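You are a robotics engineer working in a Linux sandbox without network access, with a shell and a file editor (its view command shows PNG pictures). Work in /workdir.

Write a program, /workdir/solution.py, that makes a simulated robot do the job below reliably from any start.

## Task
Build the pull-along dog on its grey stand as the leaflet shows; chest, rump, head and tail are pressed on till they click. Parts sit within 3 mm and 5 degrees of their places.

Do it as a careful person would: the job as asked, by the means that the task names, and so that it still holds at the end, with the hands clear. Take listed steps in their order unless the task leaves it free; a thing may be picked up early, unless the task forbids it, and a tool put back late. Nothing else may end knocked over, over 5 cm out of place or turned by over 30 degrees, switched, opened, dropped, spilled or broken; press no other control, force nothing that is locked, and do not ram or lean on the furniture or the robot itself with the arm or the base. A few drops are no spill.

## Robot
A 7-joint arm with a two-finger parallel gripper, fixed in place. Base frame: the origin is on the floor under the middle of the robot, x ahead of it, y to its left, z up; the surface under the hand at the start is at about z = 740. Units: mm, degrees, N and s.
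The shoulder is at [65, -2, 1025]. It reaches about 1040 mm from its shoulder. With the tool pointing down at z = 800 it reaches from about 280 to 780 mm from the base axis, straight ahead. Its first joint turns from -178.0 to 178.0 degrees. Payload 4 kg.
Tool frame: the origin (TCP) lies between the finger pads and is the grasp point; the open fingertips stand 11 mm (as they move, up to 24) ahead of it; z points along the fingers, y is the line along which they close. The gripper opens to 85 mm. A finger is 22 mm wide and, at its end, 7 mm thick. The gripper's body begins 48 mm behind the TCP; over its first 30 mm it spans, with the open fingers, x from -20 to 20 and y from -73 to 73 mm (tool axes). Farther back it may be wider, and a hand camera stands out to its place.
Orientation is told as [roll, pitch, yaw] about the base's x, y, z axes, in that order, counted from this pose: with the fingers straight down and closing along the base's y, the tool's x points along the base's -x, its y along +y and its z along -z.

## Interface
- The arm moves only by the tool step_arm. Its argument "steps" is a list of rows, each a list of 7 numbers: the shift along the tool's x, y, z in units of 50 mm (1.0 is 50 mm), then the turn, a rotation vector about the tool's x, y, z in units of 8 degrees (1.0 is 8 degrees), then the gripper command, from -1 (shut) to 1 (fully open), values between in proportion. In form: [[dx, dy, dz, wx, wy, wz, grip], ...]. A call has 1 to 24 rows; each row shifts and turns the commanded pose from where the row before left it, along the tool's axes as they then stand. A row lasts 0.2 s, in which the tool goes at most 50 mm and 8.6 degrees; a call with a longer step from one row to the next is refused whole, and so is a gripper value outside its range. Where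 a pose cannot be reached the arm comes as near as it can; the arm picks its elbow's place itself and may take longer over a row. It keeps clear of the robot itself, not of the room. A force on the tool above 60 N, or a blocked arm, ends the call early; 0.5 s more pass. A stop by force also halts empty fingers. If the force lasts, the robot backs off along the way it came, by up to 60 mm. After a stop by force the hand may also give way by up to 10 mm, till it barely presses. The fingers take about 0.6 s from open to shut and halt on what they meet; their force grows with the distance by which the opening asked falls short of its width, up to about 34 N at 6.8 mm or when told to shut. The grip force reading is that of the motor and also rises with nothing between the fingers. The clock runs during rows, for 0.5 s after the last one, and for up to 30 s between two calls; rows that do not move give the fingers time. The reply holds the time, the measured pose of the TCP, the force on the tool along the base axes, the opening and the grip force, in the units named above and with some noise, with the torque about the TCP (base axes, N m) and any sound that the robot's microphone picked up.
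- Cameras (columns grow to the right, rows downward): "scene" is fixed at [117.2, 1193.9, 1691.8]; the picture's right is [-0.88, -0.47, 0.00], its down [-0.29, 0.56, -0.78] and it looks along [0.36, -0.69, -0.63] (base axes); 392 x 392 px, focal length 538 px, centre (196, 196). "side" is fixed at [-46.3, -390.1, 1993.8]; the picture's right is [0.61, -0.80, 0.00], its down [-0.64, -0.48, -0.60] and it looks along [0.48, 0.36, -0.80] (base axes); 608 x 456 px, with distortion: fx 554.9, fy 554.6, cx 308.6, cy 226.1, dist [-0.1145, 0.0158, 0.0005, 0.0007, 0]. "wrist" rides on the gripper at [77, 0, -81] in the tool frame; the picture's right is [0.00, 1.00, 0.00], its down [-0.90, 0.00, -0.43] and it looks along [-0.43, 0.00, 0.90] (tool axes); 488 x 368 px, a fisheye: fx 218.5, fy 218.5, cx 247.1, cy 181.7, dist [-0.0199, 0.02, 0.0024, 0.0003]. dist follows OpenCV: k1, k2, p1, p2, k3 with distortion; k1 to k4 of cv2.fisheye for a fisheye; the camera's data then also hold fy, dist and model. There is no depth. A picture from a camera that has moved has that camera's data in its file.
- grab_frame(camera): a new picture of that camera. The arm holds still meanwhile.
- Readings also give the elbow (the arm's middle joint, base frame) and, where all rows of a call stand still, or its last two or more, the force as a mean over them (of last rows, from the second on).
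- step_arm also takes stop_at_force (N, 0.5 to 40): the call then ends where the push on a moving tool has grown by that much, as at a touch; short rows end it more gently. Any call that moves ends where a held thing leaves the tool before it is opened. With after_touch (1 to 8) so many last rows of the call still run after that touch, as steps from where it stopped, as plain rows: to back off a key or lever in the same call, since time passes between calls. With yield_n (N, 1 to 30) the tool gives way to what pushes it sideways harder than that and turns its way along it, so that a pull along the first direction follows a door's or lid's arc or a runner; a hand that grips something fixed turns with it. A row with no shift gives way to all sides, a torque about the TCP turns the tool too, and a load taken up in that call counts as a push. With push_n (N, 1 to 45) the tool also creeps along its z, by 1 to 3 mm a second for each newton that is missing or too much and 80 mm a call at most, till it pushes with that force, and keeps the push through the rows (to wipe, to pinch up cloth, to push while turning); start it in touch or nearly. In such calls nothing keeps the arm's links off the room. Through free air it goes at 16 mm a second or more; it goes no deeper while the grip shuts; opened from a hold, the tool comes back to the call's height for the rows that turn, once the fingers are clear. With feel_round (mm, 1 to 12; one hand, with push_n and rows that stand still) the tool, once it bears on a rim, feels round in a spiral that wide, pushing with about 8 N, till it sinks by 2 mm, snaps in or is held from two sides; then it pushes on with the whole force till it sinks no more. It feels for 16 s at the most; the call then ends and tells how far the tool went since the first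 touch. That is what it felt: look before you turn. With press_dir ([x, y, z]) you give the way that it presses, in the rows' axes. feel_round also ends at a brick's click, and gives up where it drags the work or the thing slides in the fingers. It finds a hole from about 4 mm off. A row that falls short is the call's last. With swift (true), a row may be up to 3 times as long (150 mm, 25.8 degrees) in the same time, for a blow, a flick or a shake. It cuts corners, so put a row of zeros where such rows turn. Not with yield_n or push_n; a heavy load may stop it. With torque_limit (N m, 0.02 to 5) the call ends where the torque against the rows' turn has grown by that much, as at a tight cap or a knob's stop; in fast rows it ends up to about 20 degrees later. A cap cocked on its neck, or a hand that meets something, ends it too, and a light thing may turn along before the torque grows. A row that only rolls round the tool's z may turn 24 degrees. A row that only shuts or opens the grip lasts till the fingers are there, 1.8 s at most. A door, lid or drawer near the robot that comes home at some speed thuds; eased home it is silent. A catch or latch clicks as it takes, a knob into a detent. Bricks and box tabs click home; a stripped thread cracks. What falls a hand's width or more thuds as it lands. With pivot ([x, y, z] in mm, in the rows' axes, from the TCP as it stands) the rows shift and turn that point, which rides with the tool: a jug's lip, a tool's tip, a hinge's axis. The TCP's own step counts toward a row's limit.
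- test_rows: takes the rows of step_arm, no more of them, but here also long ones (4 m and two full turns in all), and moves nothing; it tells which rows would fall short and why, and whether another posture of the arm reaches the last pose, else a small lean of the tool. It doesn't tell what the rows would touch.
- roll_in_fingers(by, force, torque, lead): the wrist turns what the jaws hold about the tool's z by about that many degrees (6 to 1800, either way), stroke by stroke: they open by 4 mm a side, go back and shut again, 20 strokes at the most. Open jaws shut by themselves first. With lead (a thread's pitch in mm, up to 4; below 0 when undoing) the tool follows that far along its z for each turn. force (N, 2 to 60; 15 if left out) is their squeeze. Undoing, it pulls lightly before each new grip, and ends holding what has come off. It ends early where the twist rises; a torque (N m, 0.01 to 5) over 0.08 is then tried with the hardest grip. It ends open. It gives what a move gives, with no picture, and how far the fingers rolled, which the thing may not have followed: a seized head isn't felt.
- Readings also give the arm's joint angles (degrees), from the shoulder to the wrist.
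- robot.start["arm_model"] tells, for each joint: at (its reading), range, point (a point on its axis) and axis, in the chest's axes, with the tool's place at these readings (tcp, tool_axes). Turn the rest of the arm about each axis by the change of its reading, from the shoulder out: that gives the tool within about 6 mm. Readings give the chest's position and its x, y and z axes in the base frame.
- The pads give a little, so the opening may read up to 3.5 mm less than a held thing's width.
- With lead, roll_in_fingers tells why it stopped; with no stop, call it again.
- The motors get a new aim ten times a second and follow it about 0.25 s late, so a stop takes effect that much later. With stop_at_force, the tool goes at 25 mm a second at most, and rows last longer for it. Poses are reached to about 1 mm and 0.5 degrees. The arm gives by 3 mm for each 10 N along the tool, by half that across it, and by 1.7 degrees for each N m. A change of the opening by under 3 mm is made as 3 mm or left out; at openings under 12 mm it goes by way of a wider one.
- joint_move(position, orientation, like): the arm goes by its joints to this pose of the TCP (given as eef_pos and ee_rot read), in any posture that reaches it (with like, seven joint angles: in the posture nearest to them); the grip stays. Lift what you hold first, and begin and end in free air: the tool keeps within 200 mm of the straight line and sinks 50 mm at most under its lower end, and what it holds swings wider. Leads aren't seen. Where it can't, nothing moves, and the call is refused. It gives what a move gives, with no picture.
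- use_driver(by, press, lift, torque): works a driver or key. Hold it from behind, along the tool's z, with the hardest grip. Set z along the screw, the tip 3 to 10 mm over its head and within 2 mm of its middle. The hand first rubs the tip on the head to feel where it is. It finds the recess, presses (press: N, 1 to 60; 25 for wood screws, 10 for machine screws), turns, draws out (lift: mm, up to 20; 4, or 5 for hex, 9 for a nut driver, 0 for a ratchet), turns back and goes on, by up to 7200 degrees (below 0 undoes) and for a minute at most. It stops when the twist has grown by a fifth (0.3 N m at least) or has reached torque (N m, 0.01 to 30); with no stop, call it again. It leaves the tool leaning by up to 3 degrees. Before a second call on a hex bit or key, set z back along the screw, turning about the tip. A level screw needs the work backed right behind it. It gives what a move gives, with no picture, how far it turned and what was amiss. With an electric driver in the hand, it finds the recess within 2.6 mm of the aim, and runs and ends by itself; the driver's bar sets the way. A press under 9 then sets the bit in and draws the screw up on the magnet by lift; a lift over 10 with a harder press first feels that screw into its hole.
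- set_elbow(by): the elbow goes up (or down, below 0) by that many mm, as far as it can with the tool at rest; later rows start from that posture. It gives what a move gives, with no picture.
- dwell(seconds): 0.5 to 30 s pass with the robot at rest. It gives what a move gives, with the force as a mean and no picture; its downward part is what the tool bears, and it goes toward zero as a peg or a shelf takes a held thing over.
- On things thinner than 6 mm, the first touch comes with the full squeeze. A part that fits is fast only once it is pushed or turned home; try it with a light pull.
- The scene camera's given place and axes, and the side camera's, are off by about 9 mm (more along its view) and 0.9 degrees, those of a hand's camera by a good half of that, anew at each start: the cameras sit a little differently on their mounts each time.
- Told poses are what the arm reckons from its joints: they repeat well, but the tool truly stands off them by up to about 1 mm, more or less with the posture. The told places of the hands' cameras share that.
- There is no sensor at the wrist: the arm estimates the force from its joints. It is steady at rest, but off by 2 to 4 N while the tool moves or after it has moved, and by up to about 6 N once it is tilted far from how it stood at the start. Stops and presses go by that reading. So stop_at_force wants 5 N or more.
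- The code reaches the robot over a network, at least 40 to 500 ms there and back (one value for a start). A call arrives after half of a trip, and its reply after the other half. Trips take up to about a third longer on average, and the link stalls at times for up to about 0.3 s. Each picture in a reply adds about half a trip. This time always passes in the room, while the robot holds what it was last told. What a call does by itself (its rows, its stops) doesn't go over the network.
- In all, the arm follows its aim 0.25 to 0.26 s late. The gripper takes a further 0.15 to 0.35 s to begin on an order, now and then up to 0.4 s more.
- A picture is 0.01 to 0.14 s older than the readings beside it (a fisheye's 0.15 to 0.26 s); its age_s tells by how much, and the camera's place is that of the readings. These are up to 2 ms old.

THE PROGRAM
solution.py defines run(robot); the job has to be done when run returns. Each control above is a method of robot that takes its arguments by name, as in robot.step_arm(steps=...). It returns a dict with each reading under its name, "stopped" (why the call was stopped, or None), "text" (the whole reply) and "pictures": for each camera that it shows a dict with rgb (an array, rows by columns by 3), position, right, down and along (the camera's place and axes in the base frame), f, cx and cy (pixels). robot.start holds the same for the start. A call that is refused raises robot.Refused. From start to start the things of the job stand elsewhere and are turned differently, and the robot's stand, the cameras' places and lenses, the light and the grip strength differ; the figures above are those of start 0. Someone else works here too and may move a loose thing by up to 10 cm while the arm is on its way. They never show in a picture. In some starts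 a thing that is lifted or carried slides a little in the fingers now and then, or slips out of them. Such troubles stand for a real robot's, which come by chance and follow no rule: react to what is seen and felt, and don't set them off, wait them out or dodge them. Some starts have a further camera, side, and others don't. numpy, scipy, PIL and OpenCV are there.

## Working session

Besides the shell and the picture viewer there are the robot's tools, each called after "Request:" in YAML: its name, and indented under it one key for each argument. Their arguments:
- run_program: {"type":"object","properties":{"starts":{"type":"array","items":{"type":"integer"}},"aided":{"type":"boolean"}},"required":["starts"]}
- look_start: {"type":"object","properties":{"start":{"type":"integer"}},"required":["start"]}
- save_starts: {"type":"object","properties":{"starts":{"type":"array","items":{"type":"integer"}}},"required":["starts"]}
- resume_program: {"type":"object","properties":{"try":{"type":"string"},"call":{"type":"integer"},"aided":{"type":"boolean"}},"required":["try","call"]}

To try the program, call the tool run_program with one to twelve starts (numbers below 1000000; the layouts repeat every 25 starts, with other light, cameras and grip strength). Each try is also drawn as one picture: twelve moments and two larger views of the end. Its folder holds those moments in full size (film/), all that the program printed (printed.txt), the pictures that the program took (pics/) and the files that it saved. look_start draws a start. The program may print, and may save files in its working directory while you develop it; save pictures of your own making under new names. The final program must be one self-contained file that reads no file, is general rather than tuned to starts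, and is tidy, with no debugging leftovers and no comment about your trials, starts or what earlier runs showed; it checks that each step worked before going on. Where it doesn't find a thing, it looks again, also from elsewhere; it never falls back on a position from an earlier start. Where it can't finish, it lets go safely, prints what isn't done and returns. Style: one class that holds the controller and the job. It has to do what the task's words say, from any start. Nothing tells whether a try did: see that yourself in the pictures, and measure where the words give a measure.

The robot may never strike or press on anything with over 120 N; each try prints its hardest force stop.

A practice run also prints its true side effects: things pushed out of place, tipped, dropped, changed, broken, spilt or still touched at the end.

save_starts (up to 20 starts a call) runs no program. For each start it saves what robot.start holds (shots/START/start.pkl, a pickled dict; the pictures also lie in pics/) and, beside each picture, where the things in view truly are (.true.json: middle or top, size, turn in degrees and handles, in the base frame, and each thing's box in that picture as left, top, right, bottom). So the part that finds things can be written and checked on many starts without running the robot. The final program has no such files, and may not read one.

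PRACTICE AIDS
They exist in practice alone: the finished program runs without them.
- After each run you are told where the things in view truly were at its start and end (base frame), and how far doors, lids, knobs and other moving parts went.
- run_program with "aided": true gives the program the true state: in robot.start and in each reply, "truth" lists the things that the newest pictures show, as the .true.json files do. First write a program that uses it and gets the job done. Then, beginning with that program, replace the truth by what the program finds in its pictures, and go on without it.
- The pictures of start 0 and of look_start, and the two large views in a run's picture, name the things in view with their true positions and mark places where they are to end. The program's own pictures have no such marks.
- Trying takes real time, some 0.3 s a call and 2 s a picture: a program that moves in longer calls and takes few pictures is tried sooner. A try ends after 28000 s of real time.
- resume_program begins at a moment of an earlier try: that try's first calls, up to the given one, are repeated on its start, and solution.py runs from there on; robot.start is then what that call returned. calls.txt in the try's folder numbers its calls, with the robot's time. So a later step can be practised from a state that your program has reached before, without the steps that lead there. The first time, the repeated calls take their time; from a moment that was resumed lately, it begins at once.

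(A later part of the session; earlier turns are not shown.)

```bash
cd /workdir && cat src/a_head.py src/h_job.py
```

```text
"""Builds the pull-along dog on its stand.

Every part has a model made of convex solids. The wrist camera finds the parts by matching these
models to its pictures, a planner chooses grasps (and regrasps on the table, where a part lies the
wrong way or far out), and each part is measured again in the fingers before it is put in place.
Units are mm, degrees and N; a pose is a 4 x 4 matrix, in the base frame unless told otherwise.
"""
import itertools
from collections import Counter
from functools import lru_cache
from types import SimpleNamespace

import cv2
import numpy as np
from scipy.ndimage import maximum_filter1d
from scipy.spatial import ConvexHull, cKDTree
from scipy.spatial.transform import Rotation

TABLE_Z = 740.0
X, Y, Z = np.eye(3)
DOWN = np.diag([-1.0, 1.0, -1.0])  # the tool's axes at roll = pitch = yaw = 0


# ---------------------------------------------------------------- poses

def pose(place=(0, 0, 0), turn=(0, 0, 0)):
    """The pose at a place, turned by a rotation vector in degrees or by a matrix."""
    T = np.eye(4)
    turn = np.asarray(turn, float)
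    T[:3, :3] = turn if turn.ndim == 2 else Rotation.from_rotvec(turn, degrees=True).as_matrix()
    T[:3, 3] = place
    return T


def inverse(T):
    return pose(-T[:3, :3].T @ T[:3, 3], T[:3, :3].T)


def apply(T, points):
    return np.asarray(points, float) @ T[:3, :3].T + T[:3, 3]


def shifted(T, by):
    return pose(by) @ T


def turn_of(R):
    """The rotation vector of a matrix or pose, in degrees."""
    return Rotation.from_matrix(R[:3, :3]).as_rotvec(degrees=True)


def unit(v):
    v = np.asarray(v, float)
    return v / (np.linalg.norm(v, axis=-1, keepdims=True) + 1e-12)


def angle(a, b):
    return np.degrees(np.arccos(np.clip(np.sum(unit(a) * unit(b), axis=-1), -1, 1)))


def heading(degrees):
    return np.array([np.cos(np.radians(degrees)), np.sin(np.radians(degrees)), 0.0])


def bearing(v):
    return float(np.degrees(np.arctan2(v[1], v[0])))


def swing(a, b):
    """The least turn that takes direction a to direction b, as a pose."""
    axis = np.cross(unit(a), unit(b))
    if np.linalg.norm(axis) < 1e-6:
        axis = np.cross(a, Y if abs(unit(a)[1]) < 0.9 else X)
    return pose(turn=unit(axis) * angle(a, b))


def between(a, b, share):
    return shifted(a, share * (b - a)[:3, 3]) @ pose(turn=share * turn_of(inverse(a) @ b))


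def upright_tool(place, yaw):
    return pose(place, yaw * Z) @ pose(turn=DOWN)


    # ------------------------------------------------------------ handling parts

    def take(self, part, grasp, width):
        """Grips a part, from just behind its grasp, and lifts it."""
        tool = part.pose @ grasp
        gaps = [min(width + extra, OPEN) for extra in (24, 16, 12)]
        self.set_gap(next((gap for gap in gaps if self.space_at(tool, gap, [part]) > 4), min(width + 8, OPEN)))
        self.move(tool @ pose(-38 * Z))
        self.follow([tool], 10, stop_at_force=10)
        if self.stopped:
            raise RuntimeError(f"the hand met something on its way to the {part.kind}")
        self.set_gap(0)
        if abs(self.gap - width) > 5:
            raise RuntimeError(f"the fingers did not close rightly on the {part.kind}")
        part.pose = part.seat = inverse(self.tool) @ part.pose
        part.held, part.askew, part.width, part.edges, part.views = True, False, self.gap, 0.65, []
        self.load, self.clicked = part, False
        lifted = shifted(self.tool, 40 * Z)
        self.move(within_reach(lifted) if postures(lifted[None])[1][0] > 9 else lifted, stride=15)
        self.measure_load()

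    def release(self):
        """Opens the fingers a little and draws them back."""
        if self.load is not None:
            self.load.pose, self.load.held = self.tool @ self.load.pose, False
        self.load = None
        self.set_gap(min(self.gap + 9, OPEN))
        self.move(self.tool @ pose(-BACK_OFF * Z), stride=20)
        self.set_gap(OPEN)

    def fit_dog(self, views):
        """Fits the chassis and what is clicked onto it, which has a little play on the stand."""
        rigid = [item for item in self.items if item.built and (item.kind == "chassis" or item.clicked)]
        rigid = rigid or [self.find("stand")]
        base, before = rigid[0], rigid[0].pose
        self.fit(views, [(rigid, SETTLED)])
        level = resting(base.model, Z, middle_of(base), bearing(base.pose[:3, 0]), before[2, 3])
        for item in rigid[1:]:
            item.pose = level @ inverse(base.pose) @ item.pose
        base.pose = level

    def measure_load(self, at_dog=False):
        """Measures how the part sits in the fingers, and where the dog is, in one picture."""
        part, view = self.load, self.look()
        self.check_load()
        if at_dog:
            self.fit_dog([view])

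        def fitted(start, **options):
            part.pose = start
            edges = self.fit([view], [([part], PARTS[part.kind].play)], **options)[0]
            shown = len(self.outline(view, part, self.items + [view.hand]).points)
            return SimpleNamespace(pose=part.pose, edges=edges, merit=edges ** 2 * shown)

        def pinched(T):
            pads = hand_model(round(self.gap) - 4)[:2]
            return all(space_between([pad], np.eye(4), part.model, T) < 0 for pad in pads)

        best = fitted(part.seat)
        if best.edges < 0.8 * part.edges:  # it may have slid or tipped between the pads
            pivot = (tip_ahead(self.gap) - 6) * Z
            starts = [shifted(part.seat, (x, 0, z)) for x in range(-36, 37, 6) for z in range(-6, 31, 6)]
            starts += [pose(pivot, turn * Y) @ shifted(part.seat, -pivot) for turn in range(-45, 46, 10)
                       if part.kind != "wheels"]
            rough = [fitted(start, reaches=(8, 3)) for start in starts if pinched(start)]
            rough.sort(key=lambda trial: -trial.merit)
            other = max([fitted(trial.pose) for trial in rough[:4]] + [best], key=lambda trial: trial.merit)
            if other.merit > 2 * best.merit and other.edges > 0.45 and pinched(other.pose):
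                best, part.seat = other, other.pose
        part.pose, part.edges = best.pose, max(best.edges, 0.9 * part.edges)
        return best.edges

    def put_down(self, target, rest):
        """Lowers the held part onto the table at the target, where it will come to rest in the other pose."""
        part = self.load
        self.travel(shifted(target @ inverse(part.pose), 40 * Z))
        self.measure_load()
        aim = target @ inverse(part.pose)
        self.follow([shifted(aim, 25 * Z), shifted(aim, -0.5 * Z)], 4, stop_at_force=6)
        self.release()
        part.pose = rest

    def clear_away(self, part):
        """Moves a loose part to a free spot."""
        step = self.fetch(part)
        self.put_down(step.target, step.rest)

    def sweep(self, part):
        """Drags a part that no grasp reaches into the open."""
        found = self.plan_sweep(part)
        if found is None:
            raise RuntimeError(f"there is no grasp for the {part.kind}")
        tool, by = found
        self.set_gap(0)
        self.travel(shifted(tool, 12 * Z) @ pose(-BACK_OFF * Z))
        self.follow([shifted(tool, 12 * Z), shifted(tool, -2 * Z)], 3, stop_at_force=6)
        start = shifted(self.tool, -1.5 * Z) if self.stopped else self.tool
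        self.follow([start, shifted(start, by)], 5, stop_at_force=14)
        part.pose = shifted(part.pose, (self.tool @ pose(tip_ahead(0) * Z))[:3, 3] * (1, 1, 0)
                            + 20 * unit(by) - middle_of(part) * (1, 1, 0))
        self.move(shifted(self.tool, -4 * unit(by)) @ pose(-BACK_OFF * Z), stride=20)
        return self.inspect(part)

    def choose(self, kind):
        """The loose part of a kind that lies nearest to the stand."""
        if not self.loose(kind):
            self.explore()
        if not self.loose(kind):
            raise RuntimeError(f"the {kind} could not be found")
        return min(self.loose(kind), key=lambda item: np.linalg.norm(middle_of(item) - self.goal_of(0)[:3, 3]))

    def fetch(self, part, goals=()):
        """Takes a part in a grasp that suits one of the goals, or else a free spot, and gives the plan for it.

        On the way the part is regrasped or swept into the open, and others are cleared away, as needed.
        """
        studied = None
        for _ in range(14):
            part = part if part in self.items else self.choose(part.kind)
            step = self.plan(part, goals)
            if step is None:
                if part is not studied:
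                    part = studied = self.inspect(part) or part
                elif other := self.blocker(part, goals):
                    self.clear_away(other)
                else:
                    part = studied = self.sweep(part) or part
                continue
            self.set_gap(OPEN)
            behind = step.grasp @ pose(-BACK_OFF * Z)
            self.travel(part.pose @ behind)
            view = self.look()
            found = self.reidentify([view] + (part.views if self.presence(part, [view]) > 1 else []), part)
            if found not in (None, studied) and (found.edges < 0.55 or self.setbacks > 1) and len(found.views) < 3:
                part = studied = self.inspect(found) or part
            elif not self.review([view], found) and found is part and self.is_at(part.pose @ behind, 10, 8):
                self.take(part, step.grasp, step.width)
                if step.last:
                    return step
                self.put_down(step.target, step.rest)
                studied = None
            elif part.kind in self.missing() and found is None:
                raise RuntimeError(f"the {part.kind} could not be made out from close by")
            else:
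                part = found or part
        raise RuntimeError(f"the {part.kind} could not be brought into a fitting grasp")

    def press(self, force, **options):
        """Pushes straight down with a force."""
        self.send([np.zeros(6)] * 5, push_n=force, press_dir=(-self.tool[2, :3]).tolist(), **options)

    def line_up(self, place, hover):
        """Brings the held part to hover over its place. It and the dog are measured anew after each move."""
        part = self.load
        for _ in range(4):
            if self.measure_load(at_dog=True) < 0.25:
                raise RuntimeError(f"the {part.kind} cannot be seen well in the fingers")
            seated = place() @ inverse(part.pose)
            target = shifted(seated, hover)
            if self.is_at(target, 1.5, 1.5):
                break
            if not self.is_at(target, 60, 15) or self.space_at(seated, self.gap) < -3:
                raise RuntimeError(f"the {part.kind} shifted too far in the fingers")
            self.follow([target], 5, stop_at_force=10)
            if self.stopped or not self.is_at(target, 4, 2.5):
                raise RuntimeError(f"the {part.kind} could not be brought over its place")

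    def insert(self, number, spin):
        """Lines the held part up over its place, feels for the opening and pushes the part in."""
        part, facts = self.load, PARTS[self.load.kind]
        hover, swerve = (facts.entry + 6) * Z, self.goal_of(number)[:3, :3] @ facts.swerve

        def place(by=(0, 0, 0)):
            return shifted(self.goal_of(number) @ spin, by)

        def proud():
            x, y, z = (self.tool @ part.pose - place(aside))[:3, 3]
            return z if np.hypot(x, y) < 4.5 else facts.entry

        def dab():
            self.follow([place(aside + by) @ inverse(part.pose) for by in (hover, -1.5 * Z)], 2.5, stop_at_force=7)
            return self.clicked or proud() < facts.entry - 5

        self.travel(place(hover + swerve + 22 * Z) @ inverse(part.pose))
        for attempt in range(3):
            self.line_up(place, hover + swerve)
            start = self.chance.uniform(0, 360)
            if facts.creeps:
                for aside in [(0.8 + attempt / 5) * np.sqrt(i) * heading(start + 137.5 * i) for i in range(9)]:
                    if dab():
                        break
                    self.move(shifted(self.tool, 5 * Z))
            else:
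                aside = 1.3 * (attempt > 1) * heading(start)
                if not dab():
                    self.press(10, feel_round=4)
            if not self.clicked:
                self.measure_load()
            elif proud() > 0.8:  # a catch may take just before the part is home
                self.press(18)
            for force in (18, 30, 45) if facts.press_at else (12,):
                if not self.clicked and (-3 if facts.press_at else 2) < proud() < facts.entry - 5:
                    self.press(force)
            if self.clicked or proud() < min(facts.entry - 6, 6):
                return self.release()
            self.move(shifted(self.tool, (place(hover) - self.tool @ part.pose)[2, 3] * Z), stride=8)
        raise RuntimeError(f"the {part.kind} did not go in")

    def press_home(self, part):
        """Presses a part that is in its place, but has not clicked, with the shut fingertips."""
        tips = apply(part.pose, PARTS[part.kind].press_at)
        tools = [upright_tool(tips + tip_ahead(0) * Z, yaw) for yaw in range(0, 360, 30)]
        tool = min(tools, key=lambda T: postures(T[None])[1][0] - self.space_at(T, 0, [part]))
        self.set_gap(0)
        self.travel(shifted(tool, 25 * Z))
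        self.follow([shifted(tool, -15 * Z)], 4, stop_at_force=8)
        for force in (30, 45):
            if not self.clicked:
                self.press(force)
        self.move(shifted(tool, 50 * Z))
        self.set_gap(OPEN)

    def misfit(self, part, views):
        """How far a part is from where it is thought to be, in mm (5 degrees count as 3); inf if not seen there."""
        trial = thing(part.kind, part.pose)
        self.forget(part)
        edges = self.fit(views, [([trial], FREE / 2)])[0]
        self.items.append(part)
        shift = np.linalg.norm(middle_of(trial) - middle_of(part))
        turn = np.linalg.norm(turn_of(inverse(part.pose) @ trial.pose))
        return max(shift, turn * 3 / 5) if edges > 0.4 else np.inf

    def check_dog(self):
        """Looks at the dog from all sides. A part that is not held down and has left its place is loose again."""
        views = self.look_round(apply(self.goal_of(0), 40 * Z), 230)
        self.fit_dog(views)
        for part in sorted([item for item in self.items if item.step is not None], key=lambda item: -item.step):
            covered = any(space_between(part.model, shifted(part.pose, 12 * Z), item.model, item.pose) < -1
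                          for item in self.items if item.step is not None and item.step > part.step)
            if not part.clicked and not covered and self.misfit(part, views) > 5:
                part.built, part.step = False, None
                self.inspect(part)

    # ------------------------------------------------------------ the job

    def get_bearings(self):
        """Finds the stand and the parts."""
        if self.find("stand") is None or not self.find("stand").built:
            views = self.survey()
            if self.find("stand") is None:
                raise RuntimeError("the stand was not found")
            views, stand = self.calibrate(views), self.find("stand")
            for part in self.loose():
                if space_between(part.model, part.pose, stand.model, stand.pose) < 12:  # it may lean on the stand
                    self.reidentify(views, part, askew=True)
            self.search(views, askew=True)

    def steps_left(self):
        return [number for number in range(len(STEPS)) if all(item.step != number for item in self.items)]

    def mount_part(self):
        """Does the first step of the leaflet that is still open."""
        if self.setbacks and len(self.steps_left()) < len(STEPS):
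            self.check_dog()
        number = self.steps_left()[0]
        kind = STEPS[number][0]
        for _ in range(6):
            if set(self.missing()) - {"leaflet"}:
                self.explore()
            other = self.in_the_way(number)
            if other is None:
                break
            self.clear_away(other)
        goal = self.goal_of(number)
        spin = inverse(goal) @ self.fetch(self.choose(kind), list(goal @ PARTS[kind].alike)).target
        part = self.load
        self.insert(number, spin)
        if PARTS[kind].press_at and not self.clicked and self.misfit(part, [self.look()]) < 6:
            self.press_home(part)
        part.pose = self.goal_of(number) @ spin
        if not self.clicked and (PARTS[kind].press_at or self.misfit(part, [self.look()]) > 5):
            if self.misfit(part, self.look_round(middle_of(part), 190)) > 4:
                self.inspect(part)
                raise RuntimeError(f"the {kind} did not end up in place")
        part.built, part.step, part.clicked = True, number, self.clicked

    def recover(self):
        """After a setback: sets down what is still held, and gets the hand clear."""
        if self.load is not None:
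            self.set_gap(0)
            if self.gap < 3:
                self.forget(self.load)
                self.load = None
        if self.load is None:
            return self.release()
        part = self.load
        part.width = self.gap
        self.move(shifted(self.tool, 30 * Z), stride=15)
        let_go, rests = self.placings(part)
        grasps = PARTS[part.kind].alike @ inverse(part.pose)
        costs = self.grasp_costs(let_go, grasps, np.full(len(grasps), self.gap), 0)
        at, grasp = np.unravel_index(np.argmin(costs), costs.shape)
        tool = let_go[at] @ grasps[grasp]
        if np.isinf(costs.min()):
            tool = upright_tool(tool[:3, 3], bearing(tool[:3, 3]) + 180)
            body = np.r_[apply(part.pose, corners_of(part.model)), corners_of(hand_model(round(self.gap)))]
            tool = shifted(tool, (TABLE_Z + 1 - apply(tool, body)[:, 2].min()) * Z)
        self.put_down(tool @ part.pose, rests[at])
        self.inspect(part)

    def let_go(self):
        """Lowers whatever is still held till it touches, and opens the hand."""
        if self.load is not None:
            self.follow([shifted(self.tool, (TABLE_Z - self.tool[2, 3]) * Z)], 5, stop_at_force=6)
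        self.release()

    def persist(self, action):
        """Tries something till it works, a few times at most. Tells whether it did."""
        for self.setbacks in range(14):
            try:
                if self.setbacks:
                    self.recover()
                action()
                return True
            except (RuntimeError, self.robot.Refused) as trouble:
                print(f"Setback: {trouble}")
        return False

    def build(self):
        """Does the whole job, draws the hand clear and tells what is not done."""
        going = self.persist(self.get_bearings)
        for _ in range(2 * len(STEPS)):
            if going and self.steps_left():
                going = self.persist(self.mount_part) and (self.steps_left() or self.persist(self.check_dog))
        if not going and not self.persist(self.recover):
            self.persist(self.let_go)
        self.persist(self.straighten)
        left = [STEPS[number][0] for number in self.steps_left()]
        left += [f"the click of the {item.kind}" for item in self.items
                 if item.step is not None and PARTS[item.kind].press_at and not item.clicked]
        print(f"Not done: {', '.join(left)}." if left else "The dog is built.")


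def run(robot):
    DogBuilder(robot).build()
```

```bash
cd /workdir && cat src/c_camera.py src/d_motion.py dev/wrap.py
```

```text
# ---------------------------------------------------------------- pictures

# How each colour looks beside the table's, as (red-green, green-blue, log brightness):
# its looks from full light to deep shade, and the spread round them.
LOOKS = {
    TABLE: ([(0, 0, 0.1), (0.018, 0.012, -0.8)], (0.006, 0.007, 0.12)),
    ORANGE: ([(0.115, 0.06, -0.45), (0.19, 0.125, -0.8), (0.165, 0.105, -1.3)], (0.016, 0.012, 0.15)),
    RED: ([(0.2, 0.02, -0.65), (0.38, 0.025, -0.8), (0.34, 0.03, -1.3)], (0.04, 0.014, 0.17)),
    BLUE: ([(-0.05, -0.14, -0.45), (-0.11, -0.25, -0.9)], (0.018, 0.03, 0.17)),
    WOOD: ([(0.04, 0.033, -0.15), (0.06, 0.063, -0.4), (0.075, 0.07, -1.0)], (0.007, 0.009, 0.12)),
    BROWN: ([(0.03, -0.02, -0.88), (0.085, 0.03, -1.45)], (0.011, 0.013, 0.13)),
    GREY: ([(-0.015, -0.037, -0.6), (-0.006, -0.028, -1.25)], (0.006, 0.008, 0.1)),
    BLACK: ([(-0.012, -0.025, -1.4), (0, -0.01, -2.3)], (0.016, 0.018, 0.15)),
    PAPER: ([(-0.009, -0.026, 0.1), (-0.005, -0.02, -0.35)], (0.005, 0.006, 0.1)),
}


def to_pixels(lens, points):
    """Pixels of points that are given in the fisheye camera's own frame."""
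    r = np.hypot(points[..., 0], points[..., 1]) + 1e-9
    t = np.arctan2(r, points[..., 2])
    k = lens["dist"]
    scale = t * (1 + t ** 2 * (k[0] + t ** 2 * (k[1] + t ** 2 * (k[2] + t ** 2 * k[3])))) / r
    return points[..., :2] * scale[..., None] * (lens["f"], lens["fy"]) + (lens["cx"], lens["cy"])


def to_rays(lens, pixels):
    xy = (pixels - (lens["cx"], lens["cy"])) / (lens["f"], lens["fy"])
    d = np.linalg.norm(xy, axis=-1) + 1e-9
    t, k = d, lens["dist"]
    for _ in range(6):
        t = d / (1 + t ** 2 * (k[0] + t ** 2 * (k[1] + t ** 2 * (k[2] + t ** 2 * k[3]))))
    return np.concatenate([xy * (np.sin(t) / d)[..., None], np.cos(t)[..., None]], axis=-1)


def sample(image, pixels):
    """The image at a two-dimensional array of pixel positions, interpolated."""
    pixels = pixels.astype(np.float32)
    return cv2.remap(image, pixels[..., 0], pixels[..., 1], cv2.INTER_LINEAR)


def colour_shares(balanced):
    """For each pixel of a white-balanced picture, how likely each colour is."""
    soft = cv2.GaussianBlur(balanced, (0, 0), 0.7)
    r, g, b = np.moveaxis(soft, -1, 0)
    total = r + g + b + 0.03
    look = np.stack([(r - g) / total, (g - b) / total, np.log(total / 3)], axis=-1)
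    shares = []
    for colour in sorted(LOOKS):
        looks, spread = map(np.float32, LOOKS[colour])
        least = np.inf
        for a, b in zip(looks / spread, looks[1:] / spread):
            off = look / spread - a
            off -= np.clip(off @ (b - a) / ((b - a) @ (b - a)), 0, 1)[..., None] * (b - a)
            least = np.minimum(least, np.einsum("ijk,ijk->ij", off, off))
        shares.append((1 + least / 6) ** -3 / np.sqrt(spread.prod()))
    shares = np.array(shares) / np.sum(shares, axis=0)
    shade = np.clip((-0.55 - look[..., 2]) / 0.7, 0, 1)
    return np.concatenate([shares, shade[None]]).astype(np.float32)


# ---------------------------------------------------------------- the robot at work

OPEN = 85.0
REGRASP = 12.0  # the cost of putting a part down and taking it anew
BACK_OFF = 55.0  # how far behind a grasp the hand stops to look
LYING = np.array([8, 8, 0.4, 0.3, 0.3, 8.0])  # how far off a pose may be: three shifts, three turns
FREE = np.array([6, 6, 6, 8, 8, 8.0])
SETTLED = np.array([1.5, 1.5, 0.4, 0.2, 0.2, 0.8])
MOUNT = np.array([5, 5, 8, 0.5, 0.5, 0.5])


class DogBuilder:
    """Controls the arm and builds the dog. A step that goes amiss raises RuntimeError and is tried anew."""

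    def __init__(self, robot):
        self.robot = robot
        self.mount = np.eye(4)  # where the wrist camera truly sits, in the frame that is told for it
        self.items = []
        self.load = None
        self.grip = 1.0
        self.clicked = False
        self.setbacks = 0
        self.chance = np.random.default_rng(0)
        self.read(robot.start)

    def find(self, kind):
        return next((item for item in self.items if item.kind == kind), None)

    def forget(self, *gone):
        self.items = [item for item in self.items if item not in gone]

    # ------------------------------------------------------------ moving

    def read(self, reply):
        turn = Rotation.from_euler("xyz", reply["ee_rot"], degrees=True).as_matrix()
        self.tool = pose(reply["eef_pos"], turn @ DOWN)
        self.joints = np.array(reply["joint angles"], float)
        self.gap = reply["finger_gap"]
        self.stopped = reply.get("stopped")
        heard = reply.get("text", "").partition("heard:")[2].split("\n")[0]
        self.clicked |= "snap" in heard or "click" in heard
        if self.load is not None and not self.clicked and "left the tool" in (self.stopped or ""):
            lost, self.load = self.load, None
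            self.forget(lost)
            raise RuntimeError(f"the {lost.kind} slipped out of the fingers")

    def is_at(self, target, shift, turn):
        off = inverse(self.tool) @ target
        return np.linalg.norm(off[:3, 3]) < shift and np.linalg.norm(turn_of(off)) < turn

    def follow(self, waypoints, stride=40.0, **options):
        """Goes through the waypoints in straight rows, till a call is stopped."""
        path = []
        for a, b in zip([self.tool] + waypoints, waypoints):
            count = int(max(np.linalg.norm((b - a)[:3, 3]) / stride, np.linalg.norm(turn_of(inverse(a) @ b)) / 7)) + 1
            path += [between(a, b, (i + 1) / count) for i in range(count)]
        for first in range(0, len(path), 22):
            part = path[first:first + 22]
            steps = [inverse(a) @ b for a, b in zip([self.tool] + part, part)]
            rows = [np.r_[T[:3, 3] / 50, turn_of(T) / 8] for T in steps]
            pieces = int(max(np.linalg.norm(rows[0][:3]), np.linalg.norm(rows[0][3:])) / 0.98) + 1
            if pieces > 3:
                raise RuntimeError("the arm fell short of its path")
            self.send([rows[0] / pieces] * pieces + rows[1:], **options)
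            if self.stopped:
                break

    def send(self, rows, **options):
        steps = [[float(v) for v in row] + [self.grip] for row in rows]
        self.read(self.robot.step_arm(steps=steps, **options))

    def move(self, *waypoints, stride=40.0):
        """A move through free air."""
        self.follow(list(waypoints), stride)
        if self.stopped:
            raise RuntimeError(f"a move was stopped: {self.stopped}")
        self.check_load()

    def set_gap(self, gap):
        self.grip = float(np.clip(2 * gap / OPEN - 1, -1, 1))
        self.send([np.zeros(6)] * 3)

    def check_load(self):
        if self.load is not None and self.gap < self.load.width - 5:
            raise RuntimeError(f"the {self.load.kind} slipped out of the fingers")

    def space_at(self, tool, gap, ignore=(), load=None):
        """How far the hand at this pose, and what it holds, is from everything else."""
        hand = hand_model(round(gap))
        bodies = [(hand[:4], tool, 4), (hand[4:] + WRIST, tool, -3)]
        if load is not None:
            bodies.append((load.model, tool @ load.pose, 4))
        space = 25.0
        for model, T, leeway in bodies:
            points = apply(T, probes_of(model))
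            space = min(space, points[:, 2].min() - TABLE_Z + leeway)
            for item in self.items:
                if space > 0 and not item.held and item not in ignore:
                    reach = np.linalg.norm(np.ptp(corners_of(item.model), axis=0)) / 2 + 25
                    if ((points - middle_of(item)) ** 2).sum(1).min() < reach ** 2:
                        space = min(space, space_between(item.model, item.pose, model, T))
        return space

    def route(self, target, joints, margin):
        """A way to the target that keeps the margin and turns as the joints allow. What is held stays low."""
        def space(tool):
            return self.space_at(tool, max(self.gap, 1), load=self.load)

        def at_height(tool, z):
            return within_reach(shifted(tool, (z - tool[2, 3]) * Z))

        def least_height(tool, z):
            if self.load is not None:
                lowest = apply(tool @ self.load.pose, corners_of(self.load.model))[:, 2].min()
                z = max(z, TABLE_Z + 55 + tool[2, 3] - lowest)
            while z < 1200 and (room := space(at_height(tool, z))) < margin:
                z += max(margin - room, 12)
            return z

        shares = np.linspace(0, 1, int(np.abs(joints - self.joints).max() / 4) + 4)
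        swept = [tool_at(self.joints + f * (joints - self.joints)) for f in shares]
        start, end = self.tool[:3, 3] - swept[0][:3, 3], target[:3, 3] - swept[-1][:3, 3]
        swept = [shifted(T, start + f * (end - start)) for T, f in zip(swept, shares)]
        floors = np.full(len(shares), max(self.tool[2, 3], target[2, 3]) if self.load is None else TABLE_Z)
        floors[[0, -1]] = np.maximum(floors[[0, -1]], (self.tool[2, 3], target[2, 3]))
        leaving, arriving = min(space(self.tool) - 2, margin), min(space(target) - 2, margin)
        routes = []
        for pull in (0, 70, 140):
            path = [shifted(T, -pull * np.sin(np.pi * f) ** 0.5 * unit(T[:3, 3] * (1, 1, 0)))
                    for T, f in zip(swept, shares)]
            heights = maximum_filter1d([least_height(T, z) for T, z in zip(path, floors)], 3)
            way = np.cumsum(np.r_[0, np.linalg.norm(np.diff(np.array(path)[:, :2, 3], axis=0), axis=1) + 8])
            heights = (heights - 1.5 * np.abs(way - way[:, None])).max(1)
            path = [at_height(T, z) for T, z in zip(path, heights)]
            ends = [(space(between(a, b, f)) - wanted) * margin / max(wanted, 4) for f in (0.25, 0.5, 0.75)
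                    for a, b, wanted in ((self.tool, path[0], leaving), (path[-1], target, arriving))]
            spare = min(ends + [0.0 if np.isfinite(postures(np.array(path))[1]).all() else -6.0])
            if spare > 4 - margin and heights.max() < 1200:
                routes.append((heights.max() + pull - 30 * spare, path))
            if spare == 0 and heights.max() < max(floors.max(), 930) + 70:
                break
        if not routes:
            raise RuntimeError("there is no free way")
        return min(routes, key=lambda route: route[0])[1]

    def travel(self, target):
        """Takes the hand, and what it holds, over everything in between to the target."""
        joints, strain = (a[0] for a in postures(target[None]))
        if np.isinf(strain):
            raise RuntimeError("a place is out of reach")
        if self.load is None and abs(self.joints[2]) > 28:
            self.straighten()
        self.move(*self.route(target, joints, 18), stride=40 if self.load is None else 24)
        for _ in range(3):
            self.move(target)
            if self.is_at(target, 4, 2.5):
                return
        raise RuntimeError("the arm fell short of its aim")

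    def straighten(self):
        """Brings the elbow back up, high over the table."""
        side = np.clip(bearing(self.tool[:3, 3]), -45, 45)
        self.move(shifted(self.tool, max(1010 - self.tool[2, 3], 0) * Z))
        home = upright_tool(520 * heading(side) + 1040 * Z, side + (90 if self.joints[6] < 0 else -90))
        angles = Rotation.from_matrix(home[:3, :3] @ DOWN).as_euler("xyz", degrees=True)
        self.read(self.robot.joint_move(position=home[:3, 3].tolist(), orientation=angles.tolist(),
                                        like=postures(home[None])[0][0].tolist()))

    def look(self):
        self.read(self.robot.dwell(seconds=0.5))
        return self.make_view(self.robot.grab_frame(camera="wrist")["pictures"]["wrist"], self.tool, self.gap)



# ---- development wrapper
import pickle, time, traceback, re, sys
np.set_printoptions(precision=1, suppress=True, linewidth=200)
LOG = open('log.txt', 'w'); SHOTS = []
class Spy:
    def __init__(s, robot): s.r = robot; s.start = robot.start; s.Refused = robot.Refused; s.n = 0; s.t = 0; s.truth = None
    def __getattr__(s, name):
        f = getattr(s.r, name)
        def call(**k):
            if BUILDER: flush(BUILDER[0])
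            o = f(**k); s.n += 1; s.t = o.get('t', s.t); s.truth = o.get('truth', s.truth)
            opts = {a: (np.round(b, 2).tolist() if a == 'press_dir' else b) for a, b in k.items() if a not in ('steps', 'position', 'orientation', 'like', 'camera', 'seconds')}
            extra = [l for l in o['text'].split('\n') if not re.match(r'(t|eef_pos|ee_rot|force|ft_torque|finger_gap|gripper_force|joint angles|elbow|chest position|chest axes|mean force|joints allow a turn about the tool.s z of):', l) and l.strip()]
            if name != 'grab_frame' and (opts and list(opts) != ['stop_at_force'] or extra or VERBOSE or sys._getframe(2).f_code.co_name == 'set_gap' and k['steps'][0][6] == -1):
                log(f"    {name}{len(k.get('steps', ''))} {opts} p={o['eef_pos']} F={o['force']} gap={o['finger_gap']} gf={o['gripper_force']}", ' | '.join(extra).replace('the force on the tool changed by as much as was asked; the commanded pose now lies on the row', 'TOUCH').replace("'s line, as far along as the tool got", '')[:400])
            return o
        return call
VERBOSE = False; PEND = []; BUILDER = []
def flush(s):
    while PEND:
        p = PEND.pop(); p['after'] = [(i.kind, i.pose.copy(), i.held, i.built, i.askew) for i in s.items]; pickle.dump(p, PK); PK.flush()
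def log(*a):
    print(f'[{SPY.n} {SPY.t:.0f}s]', *a, file=LOG, flush=True)
def brief(x):
    if isinstance(x, SimpleNamespace) and hasattr(x, 'kind'): return f"{x.kind}@{middle_of(x)}" + (f" e={x.edges:.2f}" if hasattr(x, 'edges') else '')
    if isinstance(x, np.ndarray) and x.shape == (4, 4): return f"T{x[:3,3].round().astype(int)}"
    if isinstance(x, (list, tuple)): return '[' + ' '.join(brief(y) for y in x[:4]) + ']' if len(x) < 5 else f'[{len(x)}]'
    if isinstance(x, SimpleNamespace): return 'v'
    if isinstance(x, float): return f'{x:.2f}'
    return str(x)
def proud(s):
    if s.load is not None and s.steps_left():
        d = (s.tool @ s.load.pose - s.goal_of(s.steps_left()[0]))[:3, 3]
        if np.abs(d).max() < 35: log('   proud', d)
class Dev(DogBuilder):
    def measure_load(s, at_dog=False):
        before, seat = s.load.pose, s.load.seat
        e = DogBuilder.measure_load(s, at_dog); p = s.load
        a = ('held', (p.pose - before)[:3, 3], turn_of(p.pose @ inverse(before)), round(e, 2)) + (('SLIDE',) if p.seat is not seat else ())
        if SPY.truth:
            m = apply(s.tool, middle_of(p)); T = [t for t in SPY.truth if p.kind in t['name'] and 'centre' in t]
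            if T: t = min(T, key=lambda t: np.linalg.norm(t['centre'] - m)); a += ('ERR', (m - t['centre']) @ s.tool[:3, :3], 'tilt', t.get('tilt'))
        log('  ', *a); return e
    def misfit(s, part, views):
        r = DogBuilder.misfit(s, part, views); log('   seat', part.kind, round(r, 1)); return r
    def release(s):
        proud(s); return DogBuilder.release(s)
    def look(s):
        v = DogBuilder.look(s)
        p = dict(v.lens); p['rgb'] = cv2.imencode('.png', p['rgb'])[1]
        p.update(tcp=s.tool[:3, 3], R=s.tool[:3, :3], gap=s.gap, truth=SPY.truth, call=SPY.n, mount=s.mount.copy(),
                 items=[(i.kind, i.pose.copy(), i.held, i.built, i.askew) for i in s.items])
        flush(s); PEND.append(p); SHOTS.append(0); log('   shot', len(SHOTS) - 1, 'q', s.joints.round().astype(int))
        return v
def traced(name, before):
    f = getattr(DogBuilder, name)
    def g(s, *a, **k):
        if before: log(name, *map(brief, a))
        t = time.process_time(); r = f(s, *a, **k)
        if not before: log(' ', name, *map(brief, a), '->', brief(r), f'{time.process_time()-t:.1f}s')
        return r
    setattr(Dev, name, g)
for nm in 'survey calibrate mount_part take put_down insert explore recover inspect press_home check_dog sweep'.split():
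    if hasattr(DogBuilder, nm): traced(nm, True)
for nm in 'reidentify'.split(): traced(nm, False)
def _plan(s, part, goals=()):
    r = DogBuilder.plan(s, part, goals)
    if sys._getframe(1).f_code.co_name == 'fetch' or r is None: log('  plan', brief(part), 'NONE' if r is None else f"w{r.width:.0f} tip{apply(r.grasp, (0, 0, tip_ahead(r.width))).round().astype(int)} tilt {angle((part.pose @ r.grasp)[:3, 2], -Z):.0f}>{angle((r.target @ r.grasp)[:3, 2], -Z):.0f} final={r.last}", '' if goals else 'ASIDE')
    return r
Dev.plan = _plan
def _review(s, views, known=None):
    a = list(s.items); r = DogBuilder.review(s, views, known)
    if r or len(a) != len(s.items): log('  review gone', *[brief(i) for i in a if not any(i is j for j in s.items)], 'new', *[brief(i) for i in s.items if not any(i is j for j in a)][:3], 'missing', s.missing())
    return r
Dev.review = _review
_print = print
def print(*a, **k):
    _print(*a, **k)
    if 'file' not in k: log('PRINT', *a)
STATE = JOB = None
def preload(b):
    b.mount = np.array(STATE[1])
    for k, T, h, built, a in STATE[0]:
        T = np.array(T); it = thing(k, pose(T[:3, 3], Rotation.from_matrix(T[:3, :3]).as_matrix())); it.held, it.built, it.askew, it.edges = h, built, a, 0.7; b.items.append(it)
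        if h: b.load, it.seat, it.width, b.grip = it, it.pose, b.gap, -1.0
    for n, (k, _, _) in enumerate(STEPS):
        for it in b.items:
            if it.built and it.kind == k and it.step is None and np.linalg.norm(middle_of(it) - middle_of(thing(k, b.goal_of(n)))) < 8:
                it.step, it.clicked = n, bool(PARTS[k].press_at); break
def run(robot):
    global SPY, PK
    SPY = Spy(robot); PK = open('views.pkl', 'wb'); b = Dev(SPY); BUILDER.append(b)
    if STATE: preload(b)
    try: (JOB or Dev.build)(b)
    except Exception: log(traceback.format_exc()[-700:]); print(traceback.format_exc()[-200:])
    flush(b); log('mount', b.mount[:3, 3], turn_of(b.mount), 'cpu', time.process_time())
    log('items', *[brief(i).split(' e=')[0] for i in b.items])
# ---- fault injection (dev): DROP = kinds dropped once over their place; NOPRESS = no hard press in the grip
DROP = set(); NOPRESS = False; DROPPED = set(); RNG = np.random.default_rng()
def _line_up(s, place, hover):
    k = s.load.kind
    if k in DROP and k not in DROPPED:
        DROPPED.add(k); by = np.r_[RNG.normal(0, 10), RNG.normal(-10, 20), 0]
        T = shifted(s.tool, by + 15 * Z)
        while s.space_at(T, s.gap + 10, load=s.load) < 4: T = shifted(T, 5 * Z)
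        s.move(shifted(s.tool, (T - s.tool)[2, 3] * Z), T); lost, s.load = s.load, None; s.forget(lost); s.set_gap(min(s.gap + 9, OPEN)); s.set_gap(s.gap)
        log('DROPPED', k, by); raise RuntimeError(f'test drop of the {k}')
    return DogBuilder.line_up(s, place, hover)
Dev.line_up = _line_up
def _press(s, force, **o):
    proud(s)
    if NOPRESS and s.load is not None and PARTS[s.load.kind].press_at and not o and not s.clicked: return
    return DogBuilder.press(s, force, **o)
Dev.press = _press
#FLAGS
```

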